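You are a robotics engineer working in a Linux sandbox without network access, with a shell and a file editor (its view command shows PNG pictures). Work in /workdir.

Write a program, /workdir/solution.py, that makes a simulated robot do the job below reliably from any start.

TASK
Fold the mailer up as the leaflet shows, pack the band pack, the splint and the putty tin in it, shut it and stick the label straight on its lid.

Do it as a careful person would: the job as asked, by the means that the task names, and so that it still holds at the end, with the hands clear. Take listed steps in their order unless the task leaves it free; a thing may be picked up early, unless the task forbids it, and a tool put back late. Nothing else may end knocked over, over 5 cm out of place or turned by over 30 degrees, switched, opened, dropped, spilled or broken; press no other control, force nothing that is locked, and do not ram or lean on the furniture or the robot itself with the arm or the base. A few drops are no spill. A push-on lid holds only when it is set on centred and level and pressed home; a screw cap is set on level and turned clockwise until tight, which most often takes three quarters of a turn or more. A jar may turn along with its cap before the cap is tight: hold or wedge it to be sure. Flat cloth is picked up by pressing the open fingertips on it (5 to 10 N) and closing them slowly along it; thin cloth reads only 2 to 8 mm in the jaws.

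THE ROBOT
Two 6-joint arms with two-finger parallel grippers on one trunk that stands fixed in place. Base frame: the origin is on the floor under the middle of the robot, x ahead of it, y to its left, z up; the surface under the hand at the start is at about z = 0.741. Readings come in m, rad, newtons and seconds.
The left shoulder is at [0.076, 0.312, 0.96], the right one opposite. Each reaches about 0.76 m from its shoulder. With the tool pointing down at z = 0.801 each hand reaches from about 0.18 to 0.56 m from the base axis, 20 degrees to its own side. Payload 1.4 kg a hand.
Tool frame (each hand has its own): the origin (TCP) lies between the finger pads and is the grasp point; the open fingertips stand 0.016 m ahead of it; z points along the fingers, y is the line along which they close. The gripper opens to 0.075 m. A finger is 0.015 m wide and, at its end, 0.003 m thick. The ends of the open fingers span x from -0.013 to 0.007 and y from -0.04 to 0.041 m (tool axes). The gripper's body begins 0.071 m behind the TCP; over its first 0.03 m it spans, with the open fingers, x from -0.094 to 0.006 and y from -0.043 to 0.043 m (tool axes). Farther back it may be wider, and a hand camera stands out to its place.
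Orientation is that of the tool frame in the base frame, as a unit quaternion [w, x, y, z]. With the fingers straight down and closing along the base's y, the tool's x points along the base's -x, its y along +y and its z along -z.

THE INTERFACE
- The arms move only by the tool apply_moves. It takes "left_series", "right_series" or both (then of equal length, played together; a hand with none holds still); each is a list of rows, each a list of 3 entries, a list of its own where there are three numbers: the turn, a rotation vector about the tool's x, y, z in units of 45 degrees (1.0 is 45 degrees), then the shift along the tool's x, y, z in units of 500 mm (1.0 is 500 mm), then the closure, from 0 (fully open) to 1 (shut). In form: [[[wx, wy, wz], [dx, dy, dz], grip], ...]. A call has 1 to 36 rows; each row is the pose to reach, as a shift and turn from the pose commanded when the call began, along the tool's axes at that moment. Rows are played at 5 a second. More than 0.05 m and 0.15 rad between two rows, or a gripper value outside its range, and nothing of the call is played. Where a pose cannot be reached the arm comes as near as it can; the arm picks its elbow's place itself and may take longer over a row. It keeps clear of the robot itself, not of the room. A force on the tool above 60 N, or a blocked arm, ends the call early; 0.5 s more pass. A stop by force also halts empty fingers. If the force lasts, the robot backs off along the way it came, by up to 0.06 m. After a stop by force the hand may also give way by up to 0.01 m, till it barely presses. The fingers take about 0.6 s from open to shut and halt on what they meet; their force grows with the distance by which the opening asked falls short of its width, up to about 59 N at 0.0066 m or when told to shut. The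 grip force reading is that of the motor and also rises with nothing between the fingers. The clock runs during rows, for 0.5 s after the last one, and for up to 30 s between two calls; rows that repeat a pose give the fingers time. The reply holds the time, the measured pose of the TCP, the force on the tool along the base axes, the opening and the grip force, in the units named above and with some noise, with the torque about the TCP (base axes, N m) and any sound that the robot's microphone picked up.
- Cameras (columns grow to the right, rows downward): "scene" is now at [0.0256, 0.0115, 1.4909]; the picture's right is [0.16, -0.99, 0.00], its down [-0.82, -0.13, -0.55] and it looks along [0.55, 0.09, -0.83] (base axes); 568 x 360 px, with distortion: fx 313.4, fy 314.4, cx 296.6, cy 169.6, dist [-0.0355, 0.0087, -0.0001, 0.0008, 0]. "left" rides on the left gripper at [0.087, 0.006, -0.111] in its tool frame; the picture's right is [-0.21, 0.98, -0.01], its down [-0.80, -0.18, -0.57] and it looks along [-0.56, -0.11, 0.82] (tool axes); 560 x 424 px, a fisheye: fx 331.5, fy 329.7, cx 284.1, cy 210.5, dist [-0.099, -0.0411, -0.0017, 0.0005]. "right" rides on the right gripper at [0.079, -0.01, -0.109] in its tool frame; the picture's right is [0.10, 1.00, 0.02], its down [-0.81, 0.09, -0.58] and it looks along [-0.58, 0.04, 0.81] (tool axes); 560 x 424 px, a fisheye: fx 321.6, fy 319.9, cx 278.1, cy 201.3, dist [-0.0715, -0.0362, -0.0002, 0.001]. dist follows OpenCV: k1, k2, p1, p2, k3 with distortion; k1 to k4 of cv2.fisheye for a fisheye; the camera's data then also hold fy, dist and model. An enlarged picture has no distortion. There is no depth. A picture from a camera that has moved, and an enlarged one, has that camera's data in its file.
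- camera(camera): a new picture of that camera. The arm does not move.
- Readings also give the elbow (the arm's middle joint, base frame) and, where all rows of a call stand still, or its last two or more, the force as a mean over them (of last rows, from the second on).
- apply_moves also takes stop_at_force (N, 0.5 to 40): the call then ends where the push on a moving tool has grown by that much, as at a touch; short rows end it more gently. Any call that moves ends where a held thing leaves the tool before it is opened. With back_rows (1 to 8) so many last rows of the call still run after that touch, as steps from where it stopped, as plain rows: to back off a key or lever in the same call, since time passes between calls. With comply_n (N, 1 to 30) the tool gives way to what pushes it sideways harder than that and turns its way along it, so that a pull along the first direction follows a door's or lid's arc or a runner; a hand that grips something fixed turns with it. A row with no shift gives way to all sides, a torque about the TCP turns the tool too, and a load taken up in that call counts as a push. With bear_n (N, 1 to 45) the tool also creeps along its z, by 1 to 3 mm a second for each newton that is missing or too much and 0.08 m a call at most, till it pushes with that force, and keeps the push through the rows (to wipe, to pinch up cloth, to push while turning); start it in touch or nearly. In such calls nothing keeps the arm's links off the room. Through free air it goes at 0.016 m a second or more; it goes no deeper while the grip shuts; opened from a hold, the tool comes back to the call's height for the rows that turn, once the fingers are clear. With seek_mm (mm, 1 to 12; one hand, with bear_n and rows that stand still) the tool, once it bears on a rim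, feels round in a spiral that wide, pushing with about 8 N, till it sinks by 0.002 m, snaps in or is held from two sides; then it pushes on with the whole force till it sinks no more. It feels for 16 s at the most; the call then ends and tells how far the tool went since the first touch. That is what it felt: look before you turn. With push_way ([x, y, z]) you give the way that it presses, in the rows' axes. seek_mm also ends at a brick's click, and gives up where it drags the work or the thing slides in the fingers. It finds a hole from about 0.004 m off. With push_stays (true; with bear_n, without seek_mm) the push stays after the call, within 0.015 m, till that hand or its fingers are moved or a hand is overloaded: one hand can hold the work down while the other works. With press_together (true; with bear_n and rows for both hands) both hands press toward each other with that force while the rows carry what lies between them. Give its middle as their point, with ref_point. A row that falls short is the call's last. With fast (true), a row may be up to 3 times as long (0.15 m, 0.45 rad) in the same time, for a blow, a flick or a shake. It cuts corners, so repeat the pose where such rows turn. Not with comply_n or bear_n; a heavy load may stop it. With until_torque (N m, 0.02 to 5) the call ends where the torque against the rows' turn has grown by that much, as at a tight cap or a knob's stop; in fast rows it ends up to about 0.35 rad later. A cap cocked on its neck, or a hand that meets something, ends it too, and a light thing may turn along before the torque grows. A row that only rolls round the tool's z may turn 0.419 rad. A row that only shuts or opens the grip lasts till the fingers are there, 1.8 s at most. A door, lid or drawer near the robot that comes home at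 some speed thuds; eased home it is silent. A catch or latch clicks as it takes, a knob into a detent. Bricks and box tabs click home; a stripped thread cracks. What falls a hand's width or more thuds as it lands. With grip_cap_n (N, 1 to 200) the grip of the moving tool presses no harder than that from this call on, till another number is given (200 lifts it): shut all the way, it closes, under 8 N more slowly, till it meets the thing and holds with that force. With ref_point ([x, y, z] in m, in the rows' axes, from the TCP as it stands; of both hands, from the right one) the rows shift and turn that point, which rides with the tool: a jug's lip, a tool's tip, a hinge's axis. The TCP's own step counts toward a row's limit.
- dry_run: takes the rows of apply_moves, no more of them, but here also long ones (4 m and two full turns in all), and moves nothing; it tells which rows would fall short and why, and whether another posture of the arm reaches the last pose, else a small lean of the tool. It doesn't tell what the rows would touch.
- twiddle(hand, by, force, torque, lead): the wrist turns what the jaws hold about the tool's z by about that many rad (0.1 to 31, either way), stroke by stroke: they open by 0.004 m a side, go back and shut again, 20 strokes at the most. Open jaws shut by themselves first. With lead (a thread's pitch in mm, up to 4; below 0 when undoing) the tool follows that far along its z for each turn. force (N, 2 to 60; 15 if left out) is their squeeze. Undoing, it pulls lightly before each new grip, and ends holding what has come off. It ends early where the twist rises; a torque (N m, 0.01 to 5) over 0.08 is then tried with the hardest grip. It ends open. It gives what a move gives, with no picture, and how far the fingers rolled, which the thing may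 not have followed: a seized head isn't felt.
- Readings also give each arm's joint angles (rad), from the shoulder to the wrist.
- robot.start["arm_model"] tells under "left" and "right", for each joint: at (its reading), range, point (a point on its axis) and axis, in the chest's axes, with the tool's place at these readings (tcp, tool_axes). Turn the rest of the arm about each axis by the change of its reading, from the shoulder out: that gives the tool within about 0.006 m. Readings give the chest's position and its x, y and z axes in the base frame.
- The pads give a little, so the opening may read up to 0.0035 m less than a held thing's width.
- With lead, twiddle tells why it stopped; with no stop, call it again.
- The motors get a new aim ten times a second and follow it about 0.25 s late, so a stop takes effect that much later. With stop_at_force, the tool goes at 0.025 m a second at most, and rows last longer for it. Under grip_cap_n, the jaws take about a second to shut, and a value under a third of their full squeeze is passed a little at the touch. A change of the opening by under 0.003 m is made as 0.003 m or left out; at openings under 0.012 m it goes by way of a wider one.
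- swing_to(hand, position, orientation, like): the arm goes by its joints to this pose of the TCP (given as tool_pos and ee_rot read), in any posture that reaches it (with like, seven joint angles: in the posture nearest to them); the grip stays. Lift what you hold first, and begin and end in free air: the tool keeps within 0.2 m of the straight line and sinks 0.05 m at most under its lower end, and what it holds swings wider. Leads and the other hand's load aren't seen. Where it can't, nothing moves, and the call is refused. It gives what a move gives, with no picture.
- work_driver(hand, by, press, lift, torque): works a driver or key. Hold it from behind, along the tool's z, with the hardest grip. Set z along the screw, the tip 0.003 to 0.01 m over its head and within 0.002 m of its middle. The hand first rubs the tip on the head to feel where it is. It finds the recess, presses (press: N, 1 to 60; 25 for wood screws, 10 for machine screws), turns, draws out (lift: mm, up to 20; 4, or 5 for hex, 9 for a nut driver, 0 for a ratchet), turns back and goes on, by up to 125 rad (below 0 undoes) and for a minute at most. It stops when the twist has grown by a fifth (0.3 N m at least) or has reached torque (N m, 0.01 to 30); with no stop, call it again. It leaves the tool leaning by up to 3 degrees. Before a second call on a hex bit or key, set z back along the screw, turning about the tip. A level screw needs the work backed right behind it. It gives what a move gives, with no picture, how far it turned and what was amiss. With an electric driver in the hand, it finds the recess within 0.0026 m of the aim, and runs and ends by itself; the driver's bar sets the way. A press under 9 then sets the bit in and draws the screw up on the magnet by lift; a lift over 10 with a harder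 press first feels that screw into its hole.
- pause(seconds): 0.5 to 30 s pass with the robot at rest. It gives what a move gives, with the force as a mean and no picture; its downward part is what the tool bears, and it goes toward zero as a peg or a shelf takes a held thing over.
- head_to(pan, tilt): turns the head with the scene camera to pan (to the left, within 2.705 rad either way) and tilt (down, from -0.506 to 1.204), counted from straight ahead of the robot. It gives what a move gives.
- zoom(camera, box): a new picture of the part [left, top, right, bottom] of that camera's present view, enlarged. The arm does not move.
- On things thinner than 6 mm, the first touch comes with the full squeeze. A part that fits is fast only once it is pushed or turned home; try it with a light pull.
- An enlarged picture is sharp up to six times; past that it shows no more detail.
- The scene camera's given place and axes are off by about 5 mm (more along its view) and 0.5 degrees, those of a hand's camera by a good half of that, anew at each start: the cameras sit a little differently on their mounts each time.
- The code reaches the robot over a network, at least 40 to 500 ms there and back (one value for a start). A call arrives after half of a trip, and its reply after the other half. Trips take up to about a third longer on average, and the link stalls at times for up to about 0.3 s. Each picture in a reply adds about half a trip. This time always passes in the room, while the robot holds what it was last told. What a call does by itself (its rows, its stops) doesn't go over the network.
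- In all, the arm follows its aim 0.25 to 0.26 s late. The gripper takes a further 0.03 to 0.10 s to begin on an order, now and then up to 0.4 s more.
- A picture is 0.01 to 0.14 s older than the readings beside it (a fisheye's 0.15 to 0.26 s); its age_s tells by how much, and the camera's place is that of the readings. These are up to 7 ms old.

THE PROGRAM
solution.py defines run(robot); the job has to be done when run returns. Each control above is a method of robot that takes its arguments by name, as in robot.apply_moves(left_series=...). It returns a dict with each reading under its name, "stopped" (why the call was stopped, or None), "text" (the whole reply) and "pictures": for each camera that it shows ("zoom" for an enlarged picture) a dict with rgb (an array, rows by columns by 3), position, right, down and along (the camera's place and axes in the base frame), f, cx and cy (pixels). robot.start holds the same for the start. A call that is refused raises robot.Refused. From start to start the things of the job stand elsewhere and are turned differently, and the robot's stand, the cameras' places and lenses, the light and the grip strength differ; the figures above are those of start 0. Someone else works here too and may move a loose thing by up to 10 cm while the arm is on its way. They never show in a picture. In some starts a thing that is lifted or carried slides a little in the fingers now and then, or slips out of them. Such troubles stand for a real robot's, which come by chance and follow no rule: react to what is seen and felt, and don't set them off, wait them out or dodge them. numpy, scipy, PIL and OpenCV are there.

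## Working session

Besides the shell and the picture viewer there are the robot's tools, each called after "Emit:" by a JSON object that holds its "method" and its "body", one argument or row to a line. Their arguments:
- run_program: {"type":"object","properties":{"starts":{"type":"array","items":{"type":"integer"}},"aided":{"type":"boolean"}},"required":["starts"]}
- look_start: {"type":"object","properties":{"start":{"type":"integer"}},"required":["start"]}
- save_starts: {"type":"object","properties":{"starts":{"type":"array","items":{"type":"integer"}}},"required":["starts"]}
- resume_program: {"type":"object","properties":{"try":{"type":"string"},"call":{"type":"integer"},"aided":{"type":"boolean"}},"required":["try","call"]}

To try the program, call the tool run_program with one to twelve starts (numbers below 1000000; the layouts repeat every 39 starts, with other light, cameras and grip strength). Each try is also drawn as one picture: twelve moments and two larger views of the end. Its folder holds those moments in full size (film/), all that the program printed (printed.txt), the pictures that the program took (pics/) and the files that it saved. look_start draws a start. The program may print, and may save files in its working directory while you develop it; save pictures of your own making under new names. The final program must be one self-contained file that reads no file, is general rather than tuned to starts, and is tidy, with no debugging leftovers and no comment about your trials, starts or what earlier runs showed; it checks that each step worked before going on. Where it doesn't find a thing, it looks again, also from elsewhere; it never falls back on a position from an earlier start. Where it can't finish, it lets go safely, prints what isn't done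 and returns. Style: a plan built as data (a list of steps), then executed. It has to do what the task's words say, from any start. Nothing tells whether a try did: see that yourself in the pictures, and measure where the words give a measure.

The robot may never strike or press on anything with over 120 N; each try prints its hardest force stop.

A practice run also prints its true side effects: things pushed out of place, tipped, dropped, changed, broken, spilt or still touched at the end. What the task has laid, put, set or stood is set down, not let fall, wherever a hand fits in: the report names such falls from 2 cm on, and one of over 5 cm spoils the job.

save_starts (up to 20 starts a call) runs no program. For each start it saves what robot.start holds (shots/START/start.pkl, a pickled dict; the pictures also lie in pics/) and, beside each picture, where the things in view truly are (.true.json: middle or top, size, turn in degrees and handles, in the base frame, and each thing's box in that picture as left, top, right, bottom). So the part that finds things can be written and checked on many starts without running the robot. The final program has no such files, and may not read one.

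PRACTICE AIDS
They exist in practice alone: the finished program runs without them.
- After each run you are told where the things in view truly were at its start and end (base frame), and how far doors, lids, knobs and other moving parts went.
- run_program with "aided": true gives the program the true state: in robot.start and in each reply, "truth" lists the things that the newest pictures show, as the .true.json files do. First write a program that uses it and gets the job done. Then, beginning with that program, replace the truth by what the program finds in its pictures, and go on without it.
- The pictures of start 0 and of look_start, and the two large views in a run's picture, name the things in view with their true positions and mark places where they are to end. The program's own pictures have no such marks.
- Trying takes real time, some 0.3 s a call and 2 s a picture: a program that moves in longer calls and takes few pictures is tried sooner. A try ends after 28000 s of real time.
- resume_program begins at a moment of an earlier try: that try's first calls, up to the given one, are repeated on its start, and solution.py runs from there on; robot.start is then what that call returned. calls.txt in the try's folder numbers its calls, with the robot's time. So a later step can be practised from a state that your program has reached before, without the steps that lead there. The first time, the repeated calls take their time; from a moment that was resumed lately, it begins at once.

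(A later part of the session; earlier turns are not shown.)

```bash
cd /workdir && N=30 W=190 sh l.sh 3 1 1
```

```text
   plan z+0+7-6 x+0-6-7;
[647s]   1/1 lag[-1 3 -2]: l tip[-99 22 34] F[1 -1 2] o26  M[385, 44, 736] -91 t0 | B=83.5 F=83.5 Lbe=89.6 Lfe=89.6 Li=109.0 Lo=89.8 Lt=69.5 Lw=16.5 Rbe=76.2 Rfe~80.4
  waited [9.0, 0.0] M[386, 44, 736] -91 t0 | B=83.5 F=83.5 Lbe=89.6 Lfe=89.6 Li=110.3 Lo=89.9 Lt=69.8 Lw=16.5 Rbe=76.2 Rfe~80.4
  waited [9.0, 0.0] M[386, 44, 736] -91 t0 | B=83.5 F=83.5 Lbe=89.6 Lfe=89.6 Li=110.3 Lo=89.9 Lt=69.8 Lw=16.5 Rbe=76.2 Rfe~80.4
  waited [9.0, 0.0] M[386, 44, 736] -91 t0 | B=83.5 F=83.5 Lbe=89.6 Lfe=89.6 Li=110.3 Lo=89.9 Lt=69.8 Lw=16.5 Rbe=76.2 Rfe~80.4
[661s] press 5 g20.9: l tip[-100 23 31] F[-2 1 8] o9  M[386, 44, 736] -91 t0 | B=83.5 F=83.5 Lbe=89.6 Lfe=89.6 Li=110.1 Lo=89.9 Lt=69.9 Lw=16.5 Rbe=76.2 Rfe~80.4
[662s] press 10 g20.6: l tip[-100 23 30] F[-2 -4 16] o9  M[386, 44, 736] -91 t0 | B=83.5 F=83.5 Lbe=89.6 Lfe=89.6 Li=109.8 Lo=89.9 Lt=70.2 Lw=16.5 Rbe=76.2 Rfe~80.4
[663s] press 15 g20.8: l tip[-102 23 29] F[-2 -5 19] o9  M[386, 44, 736] -91 t0 | B=83.5 F=83.5 Lbe=89.6 Lfe=89.6 Li=109.4 Lo=90.0 Lt=70.6 Lw=16.5 Rbe=76.2 Rfe~80.4
[664s] press 20 g21.7: l tip[-104 22 27] F[-1 -8 24] o9  M[386, 44, 736] -91 t0 | B=83.5 F=83.5 Lbe=89.7 Lfe=89.7 Li=108.9 Lo=90.1 Lt=71.2 Lw=16.5 Rbe=76.2 Rfe~80.4
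  waited [25.9, 0.0] M[384, 45, 736] -91 t0 | B=83.5 F=83.5 Lbe=89.6 Lfe=89.6 Li=109.0 Lo=89.8 Lt=69.6 Lw=16.5 Rbe=76.2 Rfe~80.4
LOOK left [674s] M[384, 45, 736] -91 t0 | B~83.5 F~83.5 Lbe=89.6 Lfe=89.6 Li=109.0 Lo=89.8 Lt=69.6 Lw=16.5 Rbe~76.2 Rfe~80.4
```

```bash
cd /workdir && sed -i '/grip_cap_n=22/d; s/grip_cap_n=5)/grip_cap_n=7)/' exp/e33.py && sh b.sh e33
```

```text
(no output)
```

Emit:
{"method": "resume_program", "body": {
  "try": "067_start12",
  "call": 266,
  "aided": true
}}

```text
start 12: the program ran to its end; ended at 672 s after 22 calls; force stops 0; side effects: none; picture: runs/072_start12/film.png
truly, at the start (base frame, m): mailer middle [0.45, 0.119, 0.736], turned -84.0 degrees; band pack middle [0.473, -0.23, 0.743], turned -16.0 degrees; mailer inside top [0.454, 0.119, 0.737], turned -84.0 degrees; splint middle [0.573, 0.466, 0.744], turned 74.0 degrees; putty tin middle [0.482, 0.424, 0.743], turned 27.0 degrees; label middle [0.66, -0.149, 0.809], turned -109.0 degrees; mailer right front ear middle [0.372, -0.017, 0.736], turned to -0.0 degrees (shut 90.0, open 0.0); mailer right wall top middle [0.468, -0.05, 0.736], turned to 0.0 degrees (shut 90.0, open 0.0); mailer right inner wall middle [0.472, -0.084, 0.736], turned to 0.0 degrees (shut 90.0, open 0.0); mailer right outer wall middle [0.464, -0.015, 0.736], turned to 0.0 degrees (shut 90.0, open 0.0); mailer front wall middle [0.358, 0.109, 0.736], turned to 0.0 degrees (shut 90.0, open 0.0); mailer right back ear middle [0.555, 0.002, 0.736], turned to 0.0 degrees (shut 90.0, open 0.0); mailer back wall middle [0.543, 0.129, 0.736], turned to -0.0 degrees (shut 90.0, open 0.0); mailer left front ear middle [0.346, 0.236, 0.736], turned to -0.0 degrees (shut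 90.0, open 0.0); mailer left inner wall middle [0.429, 0.322, 0.736], turned to 0.0 degrees (shut 90.0, open 0.0); mailer right lid wing middle [0.647, 0.024, 0.736], turned to 0.0 degrees (shut 90.0, open 0.0)
truly, at the end (base frame, m): mailer middle [0.386, 0.045, 0.736], turned -91.0 degrees; band pack middle [0.473, -0.23, 0.743], turned -16.0 degrees; mailer inside top [0.39, 0.045, 0.737], turned -91.0 degrees; splint middle [0.573, 0.466, 0.744], turned 74.0 degrees; putty tin middle [0.482, 0.424, 0.743], turned 27.0 degrees; label middle [0.66, -0.149, 0.809], turned -109.0 degrees; mailer left lid wing middle [0.457, 0.159, 0.859], turned to 16.5 degrees (shut 90.0, open 0.0); mailer left wall top middle [0.388, 0.145, 0.8], turned to 69.6 degrees (shut 90.0, open 0.0); mailer left front ear middle [0.35, 0.146, 0.769], turned to 89.6 degrees (shut 90.0, open 0.0); mailer left outer wall middle [0.388, 0.149, 0.767], turned to 89.8 degrees (shut 90.0, open 0.0); mailer left inner wall middle [0.388, 0.141, 0.77], turned to 109.1 degrees (shut 90.0, open 0.0); mailer right inner wall middle [0.383, -0.159, 0.737], turned to -0.0 degrees (shut 90.0, open 0.0); mailer left back ear middle [0.425, 0.145, 0.769], turned to 89.6 degrees (shut 90.0, open 0.0); mailer right wall top middle [0.384, -0.125, 0.736], turned to 0.6 degrees (shut 90.0, open 0.0); mailer right lid wing middle [0.46, -0.071, 0.859], turned to 0.2 degrees (shut 90.0, open 0.0)
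truly, parts that move: mailer right front ear turns from 90 (shut) to 0 (open) degrees: -0 at the start, -0 to -0 on the way, -0 at the end; mailer right wall top turns from 90 (shut) to 0 (open) degrees: 0 at the start, 0 to 0.6 on the way, 0.6 at the end; mailer right inner wall turns from 90 (shut) to 0 (open) degrees: 0 at the start, 0 to 0 on the way, -0 at the end; mailer right outer wall turns from 90 (shut) to 0 (open) degrees: 0 at the start, 0 to 0 on the way, 0 at the end; mailer front wall turns from 90 (shut) to 0 (open) degrees: 0 at the start, 0 to 83.5 on the way, 83.5 at the end; mailer right back ear turns from 90 (shut) to 0 (open) degrees: 0 at the start, 0 to 76.2 on the way, 76.2 at the end; mailer back wall turns from 90 (shut) to 0 (open) degrees: -0 at the start, -0 to 83.5 on the way, 83.5 at the end; mailer left front ear turns from 90 (shut) to 0 (open) degrees: -0 at the start, -0 to 90 on the way, 89.6 at the end
```

```bash
cd /workdir && N=30 W=160 sh l.sh 3 1 1
```

```text
   plan z+0+7-6 x+0-6-7;
[647s]   1/1 lag[-1 2 -1]: l tip[-99 23 33] F[0 -0 -0] o26  M[385, 44, 736] -91 t0 | B=83.5 F=83.5 Lbe=89.6 Lfe=89.6 Li=109.0 Lo=89.8 Lt=69.5 Lw=16.5 Rbe=76.2 R
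  waited [9.0, 0.0] M[385, 45, 736] -91 t0 | B=83.5 F=83.5 Lbe=89.6 Lfe=89.6 Li=110.3 Lo=89.9 Lt=69.8 Lw=16.5 Rbe=76.2 Rfe~80.4
  waited [9.0, 0.0] M[386, 45, 736] -91 t0 | B=83.5 F=83.5 Lbe=89.6 Lfe=89.6 Li=110.3 Lo=89.9 Lt=69.8 Lw=16.5 Rbe=76.2 Rfe~80.4
[658s] press 5 g20.6: l tip[-101 21 29] F[-0 -3 8] o9  M[386, 45, 736] -91 t0 | B=83.5 F=83.5 Lbe=89.6 Lfe=89.6 Li=110.2 Lo=90.0 Lt=69.8 Lw=16.5 Rbe=76.2 Rfe~80
[660s] press 10 g20.7: l tip[-101 20 28] F[-1 -2 14] o9  M[386, 45, 736] -91 t0 | B=83.5 F=83.5 Lbe=89.7 Lfe=89.7 Li=109.8 Lo=90.1 Lt=70.2 Lw=16.5 Rbe=76.2 Rfe~
[661s] press 15 g20.6: l tip[-103 20 27] F[-3 -8 21] o9  M[386, 45, 736] -91 t0 | B=83.5 F=83.5 Lbe=89.9 Lfe=89.9 Li=108.8 Lo=90.3 Lt=71.3 Lw=16.5 Rbe=76.2 Rfe~
[662s] press 20 g21.1: l tip[-104 19 25] F[-1 -6 23] o9  M[386, 45, 736] -91 t0 | B=83.5 F=83.5 Lbe=90.0 Lfe=90.0 Li=107.4 Lo=90.4 Lt=72.8 Lw=16.5 Rbe=76.2 Rfe~
  waited [25.9, 0.0] M[386, 45, 736] -91 t0 | B=83.5 F=83.5 Lbe=89.6 Lfe=89.6 Li=109.1 Lo=89.8 Lt=69.6 Lw=16.5 Rbe=76.2 Rfe~80.4
LOOK left [671s] M[386, 45, 736] -91 t0 | B~83.5 F~83.5 Lbe=89.6 Lfe=89.6 Li=109.1 Lo=89.8 Lt=69.6 Lw=16.5 Rbe~76.2 Rfe~80.4
```

```bash
cd /workdir && sed -i 's/b.rig.grip(hand, 1, grip_cap_n=7)/b.rig.grip(hand, closure_for(9.8))/; s/(12,20))/(12,20),(13,27),(14,34))/; s/b.rig.move({hand:\[b.arms\[hand\].at\]})/b.rig.move({hand:[T]});b.rig.wait()/' exp/e33.py && echo "    log(list(b.rig.reply));log(set(re.sub(r'[-0-9.]+','',l)[:40] for l in b.rig.heard.split(chr(10))))" >> exp/e33.py && sh b.sh e33
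```

```text
(no output)
```

Emit:
{"method": "resume_program", "body": {
  "try": "067_start12",
  "call": 266,
  "aided": true
}}

```text
start 12: the program ran to its end; ended at 674 s after 26 calls; force stops 0; side effects: none; picture: runs/073_start12/film.png
truly, at the start (base frame, m): mailer middle [0.45, 0.119, 0.736], turned -84.0 degrees; band pack middle [0.473, -0.23, 0.743], turned -16.0 degrees; mailer inside top [0.454, 0.119, 0.737], turned -84.0 degrees; splint middle [0.573, 0.466, 0.744], turned 74.0 degrees; putty tin middle [0.482, 0.424, 0.743], turned 27.0 degrees; label middle [0.66, -0.149, 0.809], turned -109.0 degrees; mailer right front ear middle [0.372, -0.017, 0.736], turned to -0.0 degrees (shut 90.0, open 0.0); mailer right wall top middle [0.468, -0.05, 0.736], turned to 0.0 degrees (shut 90.0, open 0.0); mailer right inner wall middle [0.472, -0.084, 0.736], turned to 0.0 degrees (shut 90.0, open 0.0); mailer right outer wall middle [0.464, -0.015, 0.736], turned to 0.0 degrees (shut 90.0, open 0.0); mailer front wall middle [0.358, 0.109, 0.736], turned to 0.0 degrees (shut 90.0, open 0.0); mailer right back ear middle [0.555, 0.002, 0.736], turned to 0.0 degrees (shut 90.0, open 0.0); mailer back wall middle [0.543, 0.129, 0.736], turned to -0.0 degrees (shut 90.0, open 0.0); mailer left front ear middle [0.346, 0.236, 0.736], turned to -0.0 degrees (shut 90.0, open 0.0); mailer left inner wall middle [0.429, 0.322, 0.736], turned to 0.0 degrees (shut 90.0, open 0.0); mailer right lid wing middle [0.647, 0.024, 0.736], turned to 0.0 degrees (shut 90.0, open 0.0)
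truly, at the end (base frame, m): mailer middle [0.385, 0.048, 0.736], turned -91.0 degrees; band pack middle [0.473, -0.23, 0.743], turned -16.0 degrees; mailer inside top [0.389, 0.048, 0.737], turned -91.0 degrees; splint middle [0.573, 0.466, 0.744], turned 74.0 degrees; putty tin middle [0.482, 0.424, 0.743], turned 27.0 degrees; label middle [0.66, -0.149, 0.809], turned -109.0 degrees; mailer left wall top middle [0.387, 0.189, 0.789], turned to 52.9 degrees (shut 90.0, open 0.0); mailer left lid wing middle [0.455, 0.161, 0.859], turned to 16.5 degrees (shut 90.0, open 0.0); mailer left inner wall middle [0.387, 0.158, 0.799], turned to 61.0 degrees (shut 90.0, open 0.0); mailer left front ear middle [0.349, 0.152, 0.769], turned to 82.4 degrees (shut 90.0, open 0.0); mailer left outer wall middle [0.387, 0.17, 0.761], turned to 52.1 degrees (shut 90.0, open 0.0); mailer left back ear middle [0.425, 0.151, 0.769], turned to 82.0 degrees (shut 90.0, open 0.0); mailer right inner wall middle [0.383, -0.157, 0.736], turned to -0.0 degrees (shut 90.0, open 0.0); mailer right wall top middle [0.384, -0.122, 0.736], turned to 0.5 degrees (shut 90.0, open 0.0); mailer right lid wing middle [0.459, -0.069, 0.859], turned to 0.2 degrees (shut 90.0, open 0.0)
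truly, parts that move: mailer right front ear turns from 90 (shut) to 0 (open) degrees: -0 at the start, -0 to -0 on the way, -0 at the end; mailer right wall top turns from 90 (shut) to 0 (open) degrees: 0 at the start, 0 to 0.6 on the way, 0.5 at the end; mailer right inner wall turns from 90 (shut) to 0 (open) degrees: 0 at the start, 0 to 0 on the way, -0 at the end; mailer right outer wall turns from 90 (shut) to 0 (open) degrees: 0 at the start, 0 to 0 on the way, 0 at the end; mailer front wall turns from 90 (shut) to 0 (open) degrees: 0 at the start, 0 to 83.5 on the way, 83.4 at the end; mailer right back ear turns from 90 (shut) to 0 (open) degrees: 0 at the start, 0 to 76.2 on the way, 76.2 at the end; mailer back wall turns from 90 (shut) to 0 (open) degrees: -0 at the start, -0 to 83.5 on the way, 83.4 at the end; mailer left front ear turns from 90 (shut) to 0 (open) degrees: -0 at the start, -0 to 89.9 on the way, 82.4 at the end
```

```bash
cd /workdir && N=30 W=900 sh l.sh 3 1 1 | sed 's/Lw=.*//'
```

```text
   plan z+0+7-6 x+0-6-7;
[647s]   1/1 lag[-1 3 -1]: l tip[-99 22 33] F[0 0 -0] o26  M[385, 44, 736] -91 t0 | B=83.5 F=83.5 Lbe=89.6 Lfe=89.6 Li=109.0 Lo=89.8 Lt=69.5 
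  waited [8.6, 0.0] M[386, 45, 736] -91 t0 | B=83.5 F=83.5 Lbe=89.6 Lfe=89.6 Li=110.2 Lo=89.9 Lt=69.8 
  waited [8.6, 0.0] M[386, 45, 736] -91 t0 | B=83.5 F=83.5 Lbe=89.6 Lfe=89.6 Li=110.2 Lo=89.9 Lt=69.8 
[657s] press 5 g39.6: l tip[-100 23 31] F[-1 -0 6] o9  M[386, 45, 736] -91 t0 | B=83.5 F=83.5 Lbe=89.6 Lfe=89.6 Li=110.2 Lo=89.9 Lt=69.8 
[658s] press 10 g39.7: l tip[-101 23 30] F[-3 -2 14] o9  M[386, 45, 736] -91 t0 | B=83.5 F=83.5 Lbe=89.6 Lfe=89.6 Li=110.1 Lo=90.0 Lt=70.0 
[660s] press 15 g39.6: l tip[-102 23 29] F[-3 -7 23] o9  M[386, 45, 736] -91 t0 | B=83.5 F=83.5 Lbe=89.8 Lfe=89.8 Li=110.0 Lo=90.3 Lt=70.1 
[661s] press 20 g39.8: l tip[-103 21 27] F[-1 -5 24] o9  M[386, 45, 736] -91 t0 | B=83.5 F=83.5 Lbe=89.7 Lfe=89.7 Li=109.8 Lo=90.2 Lt=70.2 
[662s] press 27 g39.8: l tip[-106 17 23] F[-3 -6 29] o9  M[386, 45, 736] -91 t0 | B=83.5 F=83.5 Lbe=89.9 Lfe=89.9 Li=109.5 Lo=90.3 Lt=70.6 
   >> [663s]  left hand out of reach, approached as far as the arm can: row 2 (row 2: the arm would meet the robot's body; short by 0.009 m and 0.035 rad)
[664s] press 34 g39.8: l tip[-101 25 31] F[-0 0 1] o9  M[387, 44, 736] -91 t0 | B=83.5 F=83.5 Lbe=89.9 Lfe=89.9 Li=109.3 Lo=90.3 Lt=70.8 
  waited [8.6, 0.0] M[385, 44, 737] -91 t2 | B=83.5 F=83.5 Lbe=89.6 Lfe=89.6 Li=109.7 Lo=89.9 Lt=70.3 
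   MOVED [668s] [1 5 -1] 0.0 ['<module>', 'run', 'run', 'grip', 'play']
  waited [25.6, 0.0] M[386, 49, 736] -91 t0 | B=83.5 F=83.5 Lbe=89.3 Lfe=89.3 Li=89.1 Lo=88.5 Lt=69.7 
LOOK left [674s] M[385, 48, 736] -91 t0 | B~83.4 F~83.4 Lbe=82.0 Lfe=82.4 Li=61.0 Lo=52.1 Lt=52.9 
['stopped', 'text', 'time_s', 'left_tool_pos', 'left_ee_rot', 'left_contact_force', 'left_moment', 'left_opening', 'left_grip_force', 'left_joint angles', 'left_elbow', 'right_tool_pos', 'right_ee_rot', 'right_contact_force', 'right_moment', 'right_opening', 'right_grip_force', 'right_joint angles', 'right_elbow', "left joints allow a turn about the tool's z of", 'chest position', 'chest axes', 'head pan, tilt', 'truth', 'pictures']
{'right_elbow: [, , ]', 'head pan, tilt: [, ]', 'right_opening: ', 'left_contact_force: [, , ]', 'right_tool_pos: [, , ]', 'left_elbow: [, , ]', 'right_mean force: [, , ]', 'left_opening: ', 'left_grip_force: ', 'right_ee_rot: [, , , ]', 'chest position: [, , ]', 'left_ee_rot: [, , , ]', 'head pan, tilt: [, ]time_s: ', 'left_moment: [, , ]', 'left_tool_pos: [, , ]', 'right_moment: [, , ]', 'right_grip_force: ', 'right_joint angles: [, , , , , , ]', 'time_s: ', 'left_joint angles: [, , , , , , ]', "left joints allow a turn about the tool'", 'right_contact_force: [, , ]', 'chest axes: [[, , ], [, , ], [, , ]]', 'left hand out of reach, approached as fa', 'left_mean force: [, , ]'}
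```

```bash
cd /workdir && python3 - <<'E'
p='src/core.py';s=open(p).read()
s=s.replace('''def pushing(hand, T, force, at=TIP):
    """The pose to ask of the soft joints so that a point of the tool, stopped at T, pushes with this force."""''','''def pushing(hand, T, force):
    """The pose to ask of the soft joints so that the fingertips, stopped at T, push with this force."""''').replace("apply(T, at)","apply(T, TIP)").replace("PALM = np.array([7, 0, -62]) * MM\n","")
open(p,'w').write(s)
p='src/fold.py';s=open('old/fold_v7.py').read()
a=s.index("    way = [*np.linspace(now, upright, 4)");b=s.index("# ---------------------------------------------------------------- steps that fold")
s=s[:a]+'''    way = [*np.linspace(now, upright, 4), *np.linspace(upright, (88, 152), 4)[1:]]
    return [stop(*now, 20)] + [stop(*pair) for pair in way] + side_seating(hand, y)


def side_seating(hand, y):
    """Stops that push the foot of the rolled inner wall outward and down with one finger, so that its tabs drop in."""
    s, (turns, costs) = SIDE[hand], leaning(SIDE[hand] * EX, -6, (0,))
    return [touch((s * x, y, z), -s * EX, lambda _: costs, -s * EX, turns, angles=side_angles(hand, 90, 180), speed=0.03,
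                  closure=closure_for(36), without=side_panels(hand), force=(s * push, 0, -press))
            for x, z, push, press in ((86, 26, 3.5, 2), (94, 20, 6, 4), (95, 16, 9, 6), (95, 14, 12, 9))]


'''+s[b:]
open(p,'w').write(s)
E
cat > exp/e34.py <<'E'
@guarded
def run(robot):
    b=stored_bench(robot,'B=86 F=86 Lbe~82 Lfe~82 Li~61 Lo~52 Lt~53 Lw~21 Rbe=76 Rfe=80');A=b.angles
    hand='left';s=SIDE[hand];o=OTHER[hand]
    stroke = b.plan(hand, *(side_rolling(hand, y, A) for y in (0,-15,15)))
    b.hold([(-s * x, 0) for x in (25, 45)], stroke, press=22);DIG[0]=1
    r=b.begin(stroke);b.play(r[:-4]);VERB[0]=1;b.play(r[-4:]);b.angles.update(side_angles(hand,90,180))
    b.rig.wait(1);T=stroke.poses[-1]
    b.rig.move({hand:[T,pose(None,-0.008*s*b.mailer[:3,0])@T]});b.rig.wait()
    b.rig.move({hand: [(pose(None, 0.08 * EZ) @ b.arms[hand].aim,0.1)]})
    look(b,hand)
E
sh f.sh e34
```

```text
   plan z+7+2-6 x+2-9-2; z+6+4-6 x+3-8-2; z+3+5-7 x+2-8-4; z+1+5-8 x+1-8-5; z-1+5-8 x+0-8-5; z-1+4-8 x+0-8-4;
 cpu 0.5463552474975586
```

Emit:
{"method": "resume_program", "body": {
  "try": "064_start12",
  "call": 236,
  "aided": true
}}

```text
start 12: the program ran to its end; ended at 636 s after 24 calls; force stops 0; side effects: none; picture: runs/074_start12/film.png
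truly, at the start (base frame, m): mailer middle [0.45, 0.119, 0.736], turned -84.0 degrees; band pack middle [0.473, -0.23, 0.743], turned -16.0 degrees; mailer inside top [0.454, 0.119, 0.737], turned -84.0 degrees; splint middle [0.573, 0.466, 0.744], turned 74.0 degrees; putty tin middle [0.482, 0.424, 0.743], turned 27.0 degrees; label middle [0.66, -0.149, 0.809], turned -109.0 degrees; mailer right front ear middle [0.372, -0.017, 0.736], turned to -0.0 degrees (shut 90.0, open 0.0); mailer right wall top middle [0.468, -0.05, 0.736], turned to 0.0 degrees (shut 90.0, open 0.0); mailer right inner wall middle [0.472, -0.084, 0.736], turned to 0.0 degrees (shut 90.0, open 0.0); mailer right outer wall middle [0.464, -0.015, 0.736], turned to 0.0 degrees (shut 90.0, open 0.0); mailer front wall middle [0.358, 0.109, 0.736], turned to 0.0 degrees (shut 90.0, open 0.0); mailer right back ear middle [0.555, 0.002, 0.736], turned to 0.0 degrees (shut 90.0, open 0.0); mailer back wall middle [0.543, 0.129, 0.736], turned to -0.0 degrees (shut 90.0, open 0.0); mailer left front ear middle [0.346, 0.236, 0.736], turned to -0.0 degrees (shut 90.0, open 0.0); mailer left inner wall middle [0.429, 0.322, 0.736], turned to 0.0 degrees (shut 90.0, open 0.0); mailer right lid wing middle [0.647, 0.024, 0.736], turned to 0.0 degrees (shut 90.0, open 0.0)
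truly, at the end (base frame, m): mailer middle [0.384, 0.044, 0.736], turned -91.0 degrees; band pack middle [0.473, -0.23, 0.743], turned -16.0 degrees; mailer inside top [0.388, 0.044, 0.737], turned -91.0 degrees; splint middle [0.573, 0.466, 0.744], turned 74.0 degrees; putty tin middle [0.482, 0.424, 0.743], turned 27.0 degrees; label middle [0.66, -0.149, 0.809], turned -109.0 degrees; mailer left wall top middle [0.385, 0.186, 0.789], turned to 48.2 degrees (shut 90.0, open 0.0); mailer left lid wing middle [0.452, 0.158, 0.86], turned to 16.5 degrees (shut 90.0, open 0.0); mailer left inner wall middle [0.385, 0.155, 0.8], turned to 64.6 degrees (shut 90.0, open 0.0); mailer left outer wall middle [0.385, 0.167, 0.761], turned to 51.9 degrees (shut 90.0, open 0.0); mailer left front ear middle [0.348, 0.148, 0.768], turned to 83.6 degrees (shut 90.0, open 0.0); mailer left back ear middle [0.422, 0.147, 0.768], turned to 82.6 degrees (shut 90.0, open 0.0); mailer right inner wall middle [0.381, -0.16, 0.736], turned to -0.0 degrees (shut 90.0, open 0.0); mailer right wall top middle [0.382, -0.125, 0.736], turned to 0.6 degrees (shut 90.0, open 0.0); mailer right lid wing middle [0.456, -0.072, 0.859], turned to 0.2 degrees (shut 90.0, open 0.0)
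truly, parts that move: mailer right front ear turns from 90 (shut) to 0 (open) degrees: -0 at the start, -0 to 80.4 on the way, 80.4 at the end; mailer right wall top turns from 90 (shut) to 0 (open) degrees: 0 at the start, 0 to 0.6 on the way, 0.6 at the end; mailer right inner wall turns from 90 (shut) to 0 (open) degrees: 0 at the start, 0 to 0 on the way, -0 at the end; mailer right outer wall turns from 90 (shut) to 0 (open) degrees: 0 at the start, 0 to 0 on the way, 0 at the end; mailer front wall turns from 90 (shut) to 0 (open) degrees: 0 at the start, 0 to 87 on the way, 85.6 at the end; mailer right back ear turns from 90 (shut) to 0 (open) degrees: 0 at the start, 0 to 76.2 on the way, 76.2 at the end; mailer back wall turns from 90 (shut) to 0 (open) degrees: -0 at the start, -0 to 86 on the way, 84.3 at the end; mailer left front ear turns from 90 (shut) to 0 (open) degrees: -0 at the start, -0 to 89.9 on the way, 83.6 at the end
```

```bash
cd /workdir && N=30 W=250 sh l.sh 3 1 1 | sed 's/Lw[=~].*//'
```

```text
   plan z+7+2-6 x+2-9-2; z+6+4-6 x+3-8-2; z+3+5-7 x+2-8-4; z+1+5-8 x+1-8-5; z-1+5-8 x+0-8-5; z-1+5-8 x+0-8-5;
[598s] held z[-6 1 -7]: r tip[35 -10 -0] F[1 -1 22] o0  M[383, 44, 736] -91 t0 | B=86 F=86 Lbe=83 Lfe=83 Li~61 Lo~52 Lt~53 
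   >> [606s] stopped in row 15 (left hand): the held thing left the tool; the commanded pose is now the measured one 
[610s]   7/7 lag[-1 3 1]: l tip[-90 -18 34] F[-3 -0 2] o27  M[384, 44, 736] -91 t0 | B=84.3 F=86.9 Lbe=89.9 Lfe=89.9 Li=89.4 Lo=90.3 Lt=64.5 
[613s]   1/4 lag[8 3 1]: l tip[-112 -18 27] F[2 -1 1] o36  M[384, 45, 736] -91 t0 | B=84.3 F=86.7 Lbe=89.5 Lfe=89.5 Li=104.0 Lo=89.5 Lt=70.7 
[615s]   2/4 lag[2 3 -1]: l tip[-114 -18 23] F[5 -0 6] o36  M[384, 45, 736] -91 t0 | B=84.3 F=86.7 Lbe=89.5 Lfe=89.5 Li=104.0 Lo=89.5 Lt=70.8 
[617s]   3/4 lag[3 3 -2]: l tip[-116 -18 20] F[7 -1 8] o36  M[384, 45, 736] -91 t0 | B=84.3 F=86.7 Lbe=89.5 Lfe=89.5 Li=104.2 Lo=89.5 Lt=70.7 
[618s]   4/4 lag[4 2 -1]: l tip[-117 -17 17] F[10 -1 10] o37  M[384, 45, 736] -91 t0 | B=84.3 F=86.7 Lbe=89.5 Lfe=89.5 Li=104.4 Lo=89.6 Lt=70.6 
  waited [36.8, 0.0] M[384, 45, 736] -91 t0 | B=84.3 F=86.7 Lbe=89.5 Lfe=89.5 Li=104.8 Lo=89.6 Lt=70.4 
  waited [35.8, 0.0] M[384, 45, 736] -91 t0 | B=84.3 F=86.7 Lbe=89.4 Lfe=89.4 Li=96.6 Lo=88.9 Lt=69.0 
LOOK left [636s] M[384, 44, 736] -91 t0 | B~84.3 F~85.6 Lbe=82.6 Lfe=83.6 Li=64.6 Lo=51.9 Lt=48.2 
```

```bash
cd /workdir && python3 - <<'E'
p='exp/dev.py';s=open(p).read()
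s=s.replace("KNOWN=('stops so far','stopped in','time_s','left_','right_','chest','head pan','left joints','right joints')","KNOWN=('stops so far','time_s','chest','head pan','left joints','right joints')+tuple(h+'_'+k for h in HANDS for k in ('tool','ee','contact','moment','opening','grip','joint','elbow','mean'))")
s=s.replace("for l in r['text'].split('\\n') if l and","for l in r['text'].replace(r['stopped'] or '@','').split('\\n') if l and")
open(p,'w').write(s)
E
cat > exp/e34.py <<'E'
@guarded
def run(robot):
    b=stored_bench(robot,'B=86 F=86 Lbe~82 Lfe~82 Li~61 Lo~52 Lt~53 Lw~21 Rbe=76 Rfe=80');A=b.angles
    hand='left';s=SIDE[hand];o=OTHER[hand]
    stroke = b.plan(hand, *(side_rolling(hand, y, A) for y in (0,-15,15)))
    b.hold([(-s * x, 0) for x in (25, 45)], stroke, press=22);DIG[0]=1
    r=b.begin(stroke);b.play(r[:-4]);VERB[0]=1;b.play(r[-4:-2]);b.angles.update(side_angles(hand,90,180))
    T=stroke.poses[-3];X=s*b.mailer[:3,0]
    def go(op,out,down):
        P=pose(None,(op-36)/2*MM*X)@T
        b.rig.move({hand:[(pushing(hand,P,out*X-down*EZ),closure_for(op))]});b.rig.wait(1);state(b,f'{op} {out} {down} g{b.rig.reply["left_grip_force"]}',hand)
    VERB[0]=0
    for a in ((36,6,0),(36,10,0),(36,14,0),(20,6,0),(9,6,0),(9,8,4),(13,8,4),(17,8,6),(24,8,9),(24,2,0)): go(*a)
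    b.rig.move({hand:[(pose(None,-0.008*X)@T,closure_for(36))]});state(b,'off',hand)
    b.rig.move({hand: [(pose(None, 0.08 * EZ) @ b.arms[hand].aim,0.1)]})
    look(b,hand)
E
sh f.sh e34
```

```text
   plan z+7+2-6 x+2-9-2; z+6+4-6 x+3-8-2; z+3+5-7 x+2-8-4; z+1+5-8 x+1-8-5; z-1+5-8 x+0-8-5; z-1+4-8 x+0-8-4;
 cpu 0.5235795974731445
```

Emit:
{"method": "resume_program", "body": {
  "try": "064_start12",
  "call": 236,
  "aided": true
}}

```text
start 12: the program ran to its end; ended at 655 s after 36 calls; force stops 0; side effects: none; picture: runs/075_start12/film.png
truly, at the start (base frame, m): mailer middle [0.45, 0.119, 0.736], turned -84.0 degrees; band pack middle [0.473, -0.23, 0.743], turned -16.0 degrees; mailer inside top [0.454, 0.119, 0.737], turned -84.0 degrees; splint middle [0.573, 0.466, 0.744], turned 74.0 degrees; putty tin middle [0.482, 0.424, 0.743], turned 27.0 degrees; label middle [0.66, -0.149, 0.809], turned -109.0 degrees; mailer right front ear middle [0.372, -0.017, 0.736], turned to -0.0 degrees (shut 90.0, open 0.0); mailer right wall top middle [0.468, -0.05, 0.736], turned to 0.0 degrees (shut 90.0, open 0.0); mailer right inner wall middle [0.472, -0.084, 0.736], turned to 0.0 degrees (shut 90.0, open 0.0); mailer right outer wall middle [0.464, -0.015, 0.736], turned to 0.0 degrees (shut 90.0, open 0.0); mailer front wall middle [0.358, 0.109, 0.736], turned to 0.0 degrees (shut 90.0, open 0.0); mailer right back ear middle [0.555, 0.002, 0.736], turned to 0.0 degrees (shut 90.0, open 0.0); mailer back wall middle [0.543, 0.129, 0.736], turned to -0.0 degrees (shut 90.0, open 0.0); mailer left front ear middle [0.346, 0.236, 0.736], turned to -0.0 degrees (shut 90.0, open 0.0); mailer left inner wall middle [0.429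, 0.322, 0.736], turned to 0.0 degrees (shut 90.0, open 0.0); mailer right lid wing middle [0.647, 0.024, 0.736], turned to 0.0 degrees (shut 90.0, open 0.0)
truly, at the end (base frame, m): mailer middle [0.383, 0.046, 0.736], turned -91.0 degrees; band pack middle [0.473, -0.23, 0.743], turned -16.0 degrees; mailer inside top [0.387, 0.046, 0.737], turned -91.0 degrees; splint middle [0.573, 0.466, 0.744], turned 74.0 degrees; putty tin middle [0.482, 0.424, 0.743], turned 27.0 degrees; label middle [0.66, -0.149, 0.809], turned -109.0 degrees; mailer left lid wing middle [0.445, 0.16, 0.86], turned to 16.5 degrees (shut 90.0, open 0.0); mailer left wall top middle [0.385, 0.147, 0.799], turned to 80.8 degrees (shut 90.0, open 0.0); mailer left front ear middle [0.35, 0.147, 0.767], turned to 89.5 degrees (shut 90.0, open 0.0); mailer left outer wall middle [0.385, 0.15, 0.767], turned to 89.6 degrees (shut 90.0, open 0.0); mailer left inner wall middle [0.385, 0.143, 0.769], turned to 98.4 degrees (shut 90.0, open 0.0); mailer right inner wall middle [0.379, -0.158, 0.736], turned to -0.0 degrees (shut 90.0, open 0.0); mailer left back ear middle [0.421, 0.146, 0.767], turned to 89.5 degrees (shut 90.0, open 0.0); mailer right wall top middle [0.38, -0.123, 0.736], turned to 0.5 degrees (shut 90.0, open 0.0); mailer right lid wing middle [0.447, -0.07, 0.859], turned to 0.2 degrees (shut 90.0, open 0.0); mailer tuck flap middle [0.453, 0.045, 0.946], turned to 0.0 degrees (shut 90.0, open 0.0)
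truly, parts that move: mailer right front ear turns from 90 (shut) to 0 (open) degrees: -0 at the start, -0 to 80.4 on the way, 80.4 at the end; mailer right wall top turns from 90 (shut) to 0 (open) degrees: 0 at the start, 0 to 0.6 on the way, 0.5 at the end; mailer right inner wall turns from 90 (shut) to 0 (open) degrees: 0 at the start, 0 to 0 on the way, -0 at the end; mailer right outer wall turns from 90 (shut) to 0 (open) degrees: 0 at the start, 0 to 0 on the way, 0 at the end; mailer front wall turns from 90 (shut) to 0 (open) degrees: 0 at the start, 0 to 87.6 on the way, 87.6 at the end; mailer right back ear turns from 90 (shut) to 0 (open) degrees: 0 at the start, 0 to 76.2 on the way, 76.2 at the end; mailer back wall turns from 90 (shut) to 0 (open) degrees: -0 at the start, -0 to 87.6 on the way, 87.6 at the end; mailer left front ear turns from 90 (shut) to 0 (open) degrees: -0 at the start, -0 to 90 on the way, 89.5 at the end
```

```bash
cd /workdir && N=30 W=250 sh l.sh 3 1 1 | sed 's/Lw[=~].*//'
```

```text
   plan z+7+2-6 x+2-9-2; z+6+4-6 x+3-8-2; z+3+5-7 x+2-8-4; z+1+5-8 x+1-8-5; z-1+5-8 x+0-8-5; z-1+5-8 x+0-8-5;
[598s] held z[-6 2 -7]: r tip[35 -9 -0] F[1 0 21] o0  M[383, 44, 736] -91 t0 | B=86 F=86 Lbe=83 Lfe=83 Li~61 Lo~52 Lt~53 
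[606s]   7/7 lag[-1 1 -3]: l tip[-90 -16 38] F[-2 -0 2] o27  M[383, 44, 736] -91 t0 | B=84.2 F=84.4 Lbe=89.4 Lfe=89.4 Li=79.5 Lo=89.0 Lt=71.9 
[608s]   1/2 lag[6 1 -3]: l tip[-109 -16 31] F[3 0 2] o36  M[383, 44, 736] -91 t0 | B=84.2 F=84.4 Lbe=89.4 Lfe=89.4 Li=95.8 Lo=89.2 Lt=75.3 
[610s]   2/2 lag[-0 1 -6]: l tip[-111 -16 28] F[6 -2 6] o37  M[383, 44, 736] -91 t0 | B=84.2 F=84.4 Lbe=89.4 Lfe=89.4 Li=95.9 Lo=89.2 Lt=75.3 
[612s] 36 6 0 g2.9: l tip[-110 -15 29] F[5 -0 0] o37  M[383, 44, 736] -91 t0 | B=84.2 F=84.4 Lbe=89.4 Lfe=89.4 Li=96.1 Lo=89.2 Lt=75.1 
[615s] 36 10 0 g4.1: l tip[-113 -16 28] F[9 -2 4] o37  M[383, 44, 736] -91 t0 | B=84.2 F=84.4 Lbe=89.4 Lfe=89.4 Li=96.7 Lo=89.2 Lt=74.8 
[618s] 36 14 0 g5.3: l tip[-115 -15 28] F[13 -1 5] o37  M[383, 44, 736] -91 t0 | B=84.2 F=84.4 Lbe=89.4 Lfe=89.4 Li=97.5 Lo=89.2 Lt=74.4 
[621s] 20 6 0 g2.3: l tip[-106 -13 27] F[2 -1 1] o21  M[383, 46, 736] -91 t0 | B=84.2 F=84.4 Lbe=89.5 Lfe=89.5 Li=103.1 Lo=89.5 Lt=71.2 
[624s] 9 6 0 g28.7: l tip[-106 -13 27] F[1 -2 5] o12  M[383, 46, 736] -91 t0 | B=84.2 F=84.4 Lbe=90.0 Lfe=90.0 Li=111.7 Lo=90.4 Lt=68.2 
[627s] 9 8 4 g26.1: l tip[-108 -15 27] F[4 -2 7] o12  M[383, 46, 736] -91 t0 | B=84.1 F=84.4 Lbe=90.0 Lfe=90.0 Li=111.9 Lo=90.4 Lt=68.1 
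[631s] 13 8 4 g3.2: l tip[-110 -16 24] F[6 1 1] o13  M[383, 46, 736] -91 t0 | B=84.1 F=84.3 Lbe=89.5 Lfe=89.5 Li=101.1 Lo=89.7 Lt=79.2 
   >> [632s]  heard: click, click
[634s] 17 8 6 g2.5: l tip[-112 -17 22] F[7 3 2] o17  M[383, 46, 736] -91 t0 | B=86.2 F=86.2 Lbe=89.5 Lfe=89.5 Li=99.8 Lo=89.7 Lt=80.5 
[637s] 24 8 9 g2.7: l tip[-116 -20 20] F[6 2 4] o25  M[383, 46, 736] -91 t0 | B=86.7 F=86.7 Lbe=89.5 Lfe=89.5 Li=99.5 Lo=89.7 Lt=80.8 
[640s] 24 2 0 g0.0: l tip[-110 -16 25] F[-0 -1 -1] o24  M[383, 46, 736] -91 t0 | B=87.3 F=87.3 Lbe=89.5 Lfe=89.5 Li=98.4 Lo=89.6 Lt=80.8 
[642s] off: l tip[-101 -14 27] F[-0 -0 -1] o36  M[383, 46, 736] -91 t0 | B=87.3 F=87.4 Lbe=89.5 Lfe=89.5 Li=98.4 Lo=89.6 Lt=80.8 
LOOK left [654s] M[383, 46, 736] -91 t0 | B~87.6 F~87.6 Lbe=89.5 Lfe=89.5 Li=98.4 Lo=89.6 Lt=80.8 
```

```bash
cd /workdir && ls old | tr '\n' ' '; for f in old/fold_v5.py old/fold_v6.py; do echo; awk '/^def side_lifting/,/^def side_roll/' $f | head -12; done; tail -1 runs/075_start12/calls.txt; cat exp/e28.py; sed -n 1,40p exp/e19.py
```

```text
exp fold_ridge.py fold_v5.py fold_v6.py fold_v7.py src 
def side_lifting(hand, angles, lean):
    outer, rolled = angles[f"{hand} outer"], angles[f"{hand} top"] + angles[f"{hand} inner"]
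    way = [(outer, rolled), *np.linspace((outer + 10, rolled + 10), (86, rolled + 25), 5), (88, 70)]
    back = np.linspace((88, 60), (46, 36), 4)
    return rearing(f"{hand} inner", (SIDE[hand] * 233.7, 0), SIDE[hand] * EX,
                   *([side_angles(hand, *pair) for pair in part] for part in (way, back)), lean, 70)


def side_rolling(hand, y, angles):

def side_lifting(hand, angles, lean):
    outer, rolled = angles[f"{hand} outer"], angles[f"{hand} top"] + angles[f"{hand} inner"]
    way = [(outer, rolled), *np.linspace((outer + 10, rolled + 10), (86, rolled + 25), 5), (88, 70)]
    back = np.linspace((88, 60), (46, 36), 4)
    return rearing(f"{hand} inner", (SIDE[hand] * 233.7, 0), SIDE[hand] * EX,
                   *([side_angles(hand, *pair) for pair in part] for part in (way, back)), lean, 70)


def side_rolling(hand, y, angles):
272 654.3 s zoom
@guarded
def run(robot):
    b=stored_bench(robot,'B~83 F~83 Lbe=82 Lfe=82 Li=61 Lo=52 Lt=53 Lw=21 Rbe~82 Rfe~80');A=b.angles
    hand='left';s=SIDE[hand];o=OTHER[hand]
    def ears():
        VERB[0]=3
        for w in ('back','front'):
            b.play(b.begin(b.plan(o,ear_pressing(f'{o} {w} ear',A),alone=False)));A[w]=85
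    ears();VERB[0]=1
    stroke = b.plan(hand, *(side_rolling(hand, y, A) for y in (-25,-10, 5)))
    b.hold([(-s * x, 0) for x in (25, 45)], stroke, press=16)
    b.play(b.begin(stroke));b.angles.update(side_angles(hand,90,180))
    b.rig.grip(hand, 1, grip_cap_n=15);b.rig.wait(2)
    if 'click' not in b.rig.heard:
        b.rig.grip(hand, closure_for(14));b.let_go(o);ears()
        b.rig.grip(hand, 1, grip_cap_n=15);b.rig.wait(2)
    peek(b,hand,(-100,-40,40),100)
    b.rig.grip(hand, closure_for(b.arms[hand].opening/MM+14), grip_cap_n=200);b.rig.wait()
    b.rig.move({hand: [pose(None, 0.07 * EZ) @ b.arms[hand].aim]})
    look(b,hand)
def run(robot):
    b=stored_bench(robot);A=b.angles
    if A['front']<3 and b.mailer[0,3]>.4:
        for _ in range(2): slide(b,level(.38,.04,b.mailer[2,3],-90*DEG));look(b,'slid') if not FAKE else b.step_back()
    for f in (dict(front=15),dict(front=88),{}):
        if A['front']<75: raise_front(b,0);look(b,'front',**f)
    for f in (dict(left_wing=15),dict(back=64),dict(back=88)):
        if A['back']<75 and A['front']>70: raise_back(b,0);look(b,'back',**f)
    VERB[0]=3
    for e in ('left back ear','left front ear','right back ear','right front ear'):
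        if A[e]<60 and A['front']>70 and A['back']>70: fold_ear(b,0,e);look(b,e,**{e:80})
```

```bash
cd /workdir && cp src/fold.py old/fold_v8.py && python3 - <<'E'
p='src/fold.py';s=open(p).read()
a=s.index("def side_seating");b=s.index("# ---------------------------------------------------------------- steps that fold")
s=s[:a]+'''def side_seating(hand, y):
    """Stops that nip the rolled wall, so that its tabs come over their slots, and then open the jaws again.

    The inner finger keeps pushing outward and down: the tabs can only drop in once the nip lets go.
    """
    s, (turns, costs) = SIDE[hand], leaning(SIDE[hand] * EX, -3, (0,))
    return [touch((s * x, y, z), -s * EX, lambda _: costs, -s * EX, turns, angles=side_angles(hand, 90, 180), speed=0.04,
                  closure=closure_for(opening), without=side_panels(hand), force=(s * push, 0, -press),
                  grasps=1e3 * np.arange(len(turns)))
            for x, z, opening, push, press in ((86, 26, 34, 3.5, 2), (93, 24, 20, 5, 0), (95, 24, 7, 5, 0),
                                               (95, 24, 7, 8, 4), (95, 22, 13, 8, 5), (95, 20, 17, 8, 7),
                                               (95, 18, 24, 9, 10), (95, 22, 24, 1, 0), (82, 26, 44, 0, 0),
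                                               (78, 100, 70, 0, 0))]


def side_raising(hand, angles, lean):
    outer, rolled = angles[f"{hand} outer"], angles[f"{hand} top"] + angles[f"{hand} inner"]
    way = [(outer, rolled), *np.linspace((outer + 10, rolled + 10), (86, rolled + 25), 5), (88, 70)]
    back = np.linspace((88, 60), (46, 36), 4)
    return rearing(f"{hand} inner", (SIDE[hand] * 233.7, 0), SIDE[hand] * EX,
                   *([side_angles(hand, *pair) for pair in part] for part in (way, back)), lean, 70)


'''+s[b:]
a=s.index("def roll_side")
s=s[:a]+'''def roll_side(bench, attempt, hand):
    s, angles = SIDE[hand], bench.angles
    spots = [(-s * x, 0) for x in (25, 45)]
    if angles[f"{hand} outer"] > 25:
        stroke = bench.plan(hand, *(side_rolling(hand, y, angles) for y in (0, -15, 15)))
        bench.hold(spots, stroke)
        bench.play(bench.begin(stroke)[:-8])
        bench.rig.heard = ""
        for _ in range(3):
            if "click" not in bench.rig.heard:
                for k in range(-8, -3):
                    bench.play(stroke[k:k + 1])
                bench.rig.wait(1)
        bench.play(stroke[-3:])
        bench.angles.update(stroke.stops[-1].angles)
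    elif angles[f"{hand} top"] + angles[f"{hand} inner"] > 8:
        stroke = bench.plan(hand, *(side_raising(hand, angles, lean) for lean in LEANS))
        bench.hold(spots, stroke, press=18)
        bend_over(bench, bench.begin(stroke), 5)
    else:
        prise(bench, hand, f"{hand} inner", (s * 170, 0), s * EX, 63.7, 52, 2.4, spots, attempt)
'''
open(p,'w').write(s)
E
cat > exp/e35.py <<'E'
@guarded
def run(robot):
    b=stored_bench(robot,'B~87.6 F~87.6 Lbe=89.5 Lfe=89.5 Li=98.4 Lo=89.6 Lt=80.8 Lw=16.5 Rbe=76 Rfe=80');A=b.angles
    roll_side(b,0,'right');look(b,'prised',right_inner=19)
    VERB[0]=2
    roll_side(b,0,'right');look(b,'raised',right_outer=48,right_top=16,right_inner=22)
    roll_side(b,0,'right');look(b,'rolled')
E
sh f.sh e35
```

```text
   plan z+0+5-7 x-1-7-5; z+0+5-7 x-1-7-5; z+0+5-7 x-1-7-5; z+0+5-7 x-1-7-5; z+0+5-7 x-1-7-5; z+0+5-7 x-1-7-5; z+0+5-7 x-1-7-5;
   plan z-6+0-7 x+0-9+0; z-6+0-7 x+0-9+0; z-6+1-7 x-1-9-1; z-6+2-6 x-2-9-2; z-5+5-6 x-3-8-4; z-6+4-6 x-2-8-3; z-6+1-7 x-1-9-1;
   plan z-7+1-6 x-1-9-1; z-7+1-6 x-1-9-1; z-4+4-7 x-2-8-3; z-2+4-8 x-1-8-4; z+0+4-8 x+0-8-4; z+0+4-8 x+0-8-4; z+0+4-8 x+0-8-4; z+0+4-8 x+0-8-4; z+0+4-8 x+0-8-4;
 cpu 2.010120153427124
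```

Emit:
{"method": "resume_program", "body": {
  "try": "075_start12",
  "call": 272,
  "aided": true
}}

```text
start 12: the program ran to its end; ended at 779 s after 53 calls; force stops 0; side effects: none; picture: runs/076_start12/film.png
truly, at the start (base frame, m): mailer middle [0.45, 0.119, 0.736], turned -84.0 degrees; band pack middle [0.473, -0.23, 0.743], turned -16.0 degrees; mailer inside top [0.454, 0.119, 0.737], turned -84.0 degrees; splint middle [0.573, 0.466, 0.744], turned 74.0 degrees; putty tin middle [0.482, 0.424, 0.743], turned 27.0 degrees; label middle [0.66, -0.149, 0.809], turned -109.0 degrees; mailer right front ear middle [0.372, -0.017, 0.736], turned to -0.0 degrees (shut 90.0, open 0.0); mailer right wall top middle [0.468, -0.05, 0.736], turned to 0.0 degrees (shut 90.0, open 0.0); mailer right inner wall middle [0.472, -0.084, 0.736], turned to 0.0 degrees (shut 90.0, open 0.0); mailer right outer wall middle [0.464, -0.015, 0.736], turned to 0.0 degrees (shut 90.0, open 0.0); mailer front wall middle [0.358, 0.109, 0.736], turned to 0.0 degrees (shut 90.0, open 0.0); mailer right back ear middle [0.555, 0.002, 0.736], turned to 0.0 degrees (shut 90.0, open 0.0); mailer back wall middle [0.543, 0.129, 0.736], turned to -0.0 degrees (shut 90.0, open 0.0); mailer left front ear middle [0.346, 0.236, 0.736], turned to -0.0 degrees (shut 90.0, open 0.0); mailer left inner wall middle [0.429, 0.322, 0.736], turned to 0.0 degrees (shut 90.0, open 0.0); mailer right lid wing middle [0.647, 0.024, 0.736], turned to 0.0 degrees (shut 90.0, open 0.0)
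truly, at the end (base frame, m): mailer middle [0.384, 0.046, 0.736], turned -91.0 degrees; band pack middle [0.473, -0.23, 0.743], turned -16.0 degrees; mailer inside top [0.388, 0.046, 0.737], turned -91.0 degrees; splint middle [0.573, 0.466, 0.744], turned 74.0 degrees; putty tin middle [0.482, 0.424, 0.743], turned 27.0 degrees; label middle [0.66, -0.149, 0.809], turned -109.0 degrees; mailer left lid wing middle [0.446, 0.16, 0.86], turned to 16.5 degrees (shut 90.0, open 0.0); mailer left wall top middle [0.386, 0.147, 0.799], turned to 80.8 degrees (shut 90.0, open 0.0); mailer left outer wall middle [0.386, 0.15, 0.767], turned to 89.6 degrees (shut 90.0, open 0.0); mailer right inner wall middle [0.38, -0.15, 0.762], turned to 33.2 degrees (shut 90.0, open 0.0); mailer left inner wall middle [0.386, 0.143, 0.769], turned to 98.4 degrees (shut 90.0, open 0.0); mailer left back ear middle [0.421, 0.146, 0.767], turned to 89.5 degrees (shut 90.0, open 0.0); mailer right wall top middle [0.38, -0.123, 0.741], turned to 2.5 degrees (shut 90.0, open 0.0); mailer right lid wing middle [0.447, -0.07, 0.859], turned to 0.2 degrees (shut 90.0, open 0.0); mailer tuck flap middle [0.453, 0.045, 0.946], turned to 0.0 degrees (shut 90.0, open 0.0)
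truly, parts that move: mailer right front ear turns from 90 (shut) to 0 (open) degrees: -0 at the start, -0 to 80.4 on the way, 80.4 at the end; mailer right wall top turns from 90 (shut) to 0 (open) degrees: 0 at the start, 0 to 16.9 on the way, 2.5 at the end; mailer right inner wall turns from 90 (shut) to 0 (open) degrees: 0 at the start, 0 to 61.6 on the way, 33.2 at the end; mailer right outer wall turns from 90 (shut) to 0 (open) degrees: 0 at the start, 0 to 22.6 on the way, 22.6 at the end; mailer front wall turns from 90 (shut) to 0 (open) degrees: 0 at the start, 0 to 87.9 on the way, 87.9 at the end; mailer right back ear turns from 90 (shut) to 0 (open) degrees: 0 at the start, 0 to 77.8 on the way, 77.8 at the end; mailer back wall turns from 90 (shut) to 0 (open) degrees: -0 at the start, -0 to 87.9 on the way, 87.8 at the end; mailer left front ear turns from 90 (shut) to 0 (open) degrees: -0 at the start, -0 to 90 on the way, 89.5 at the end
```

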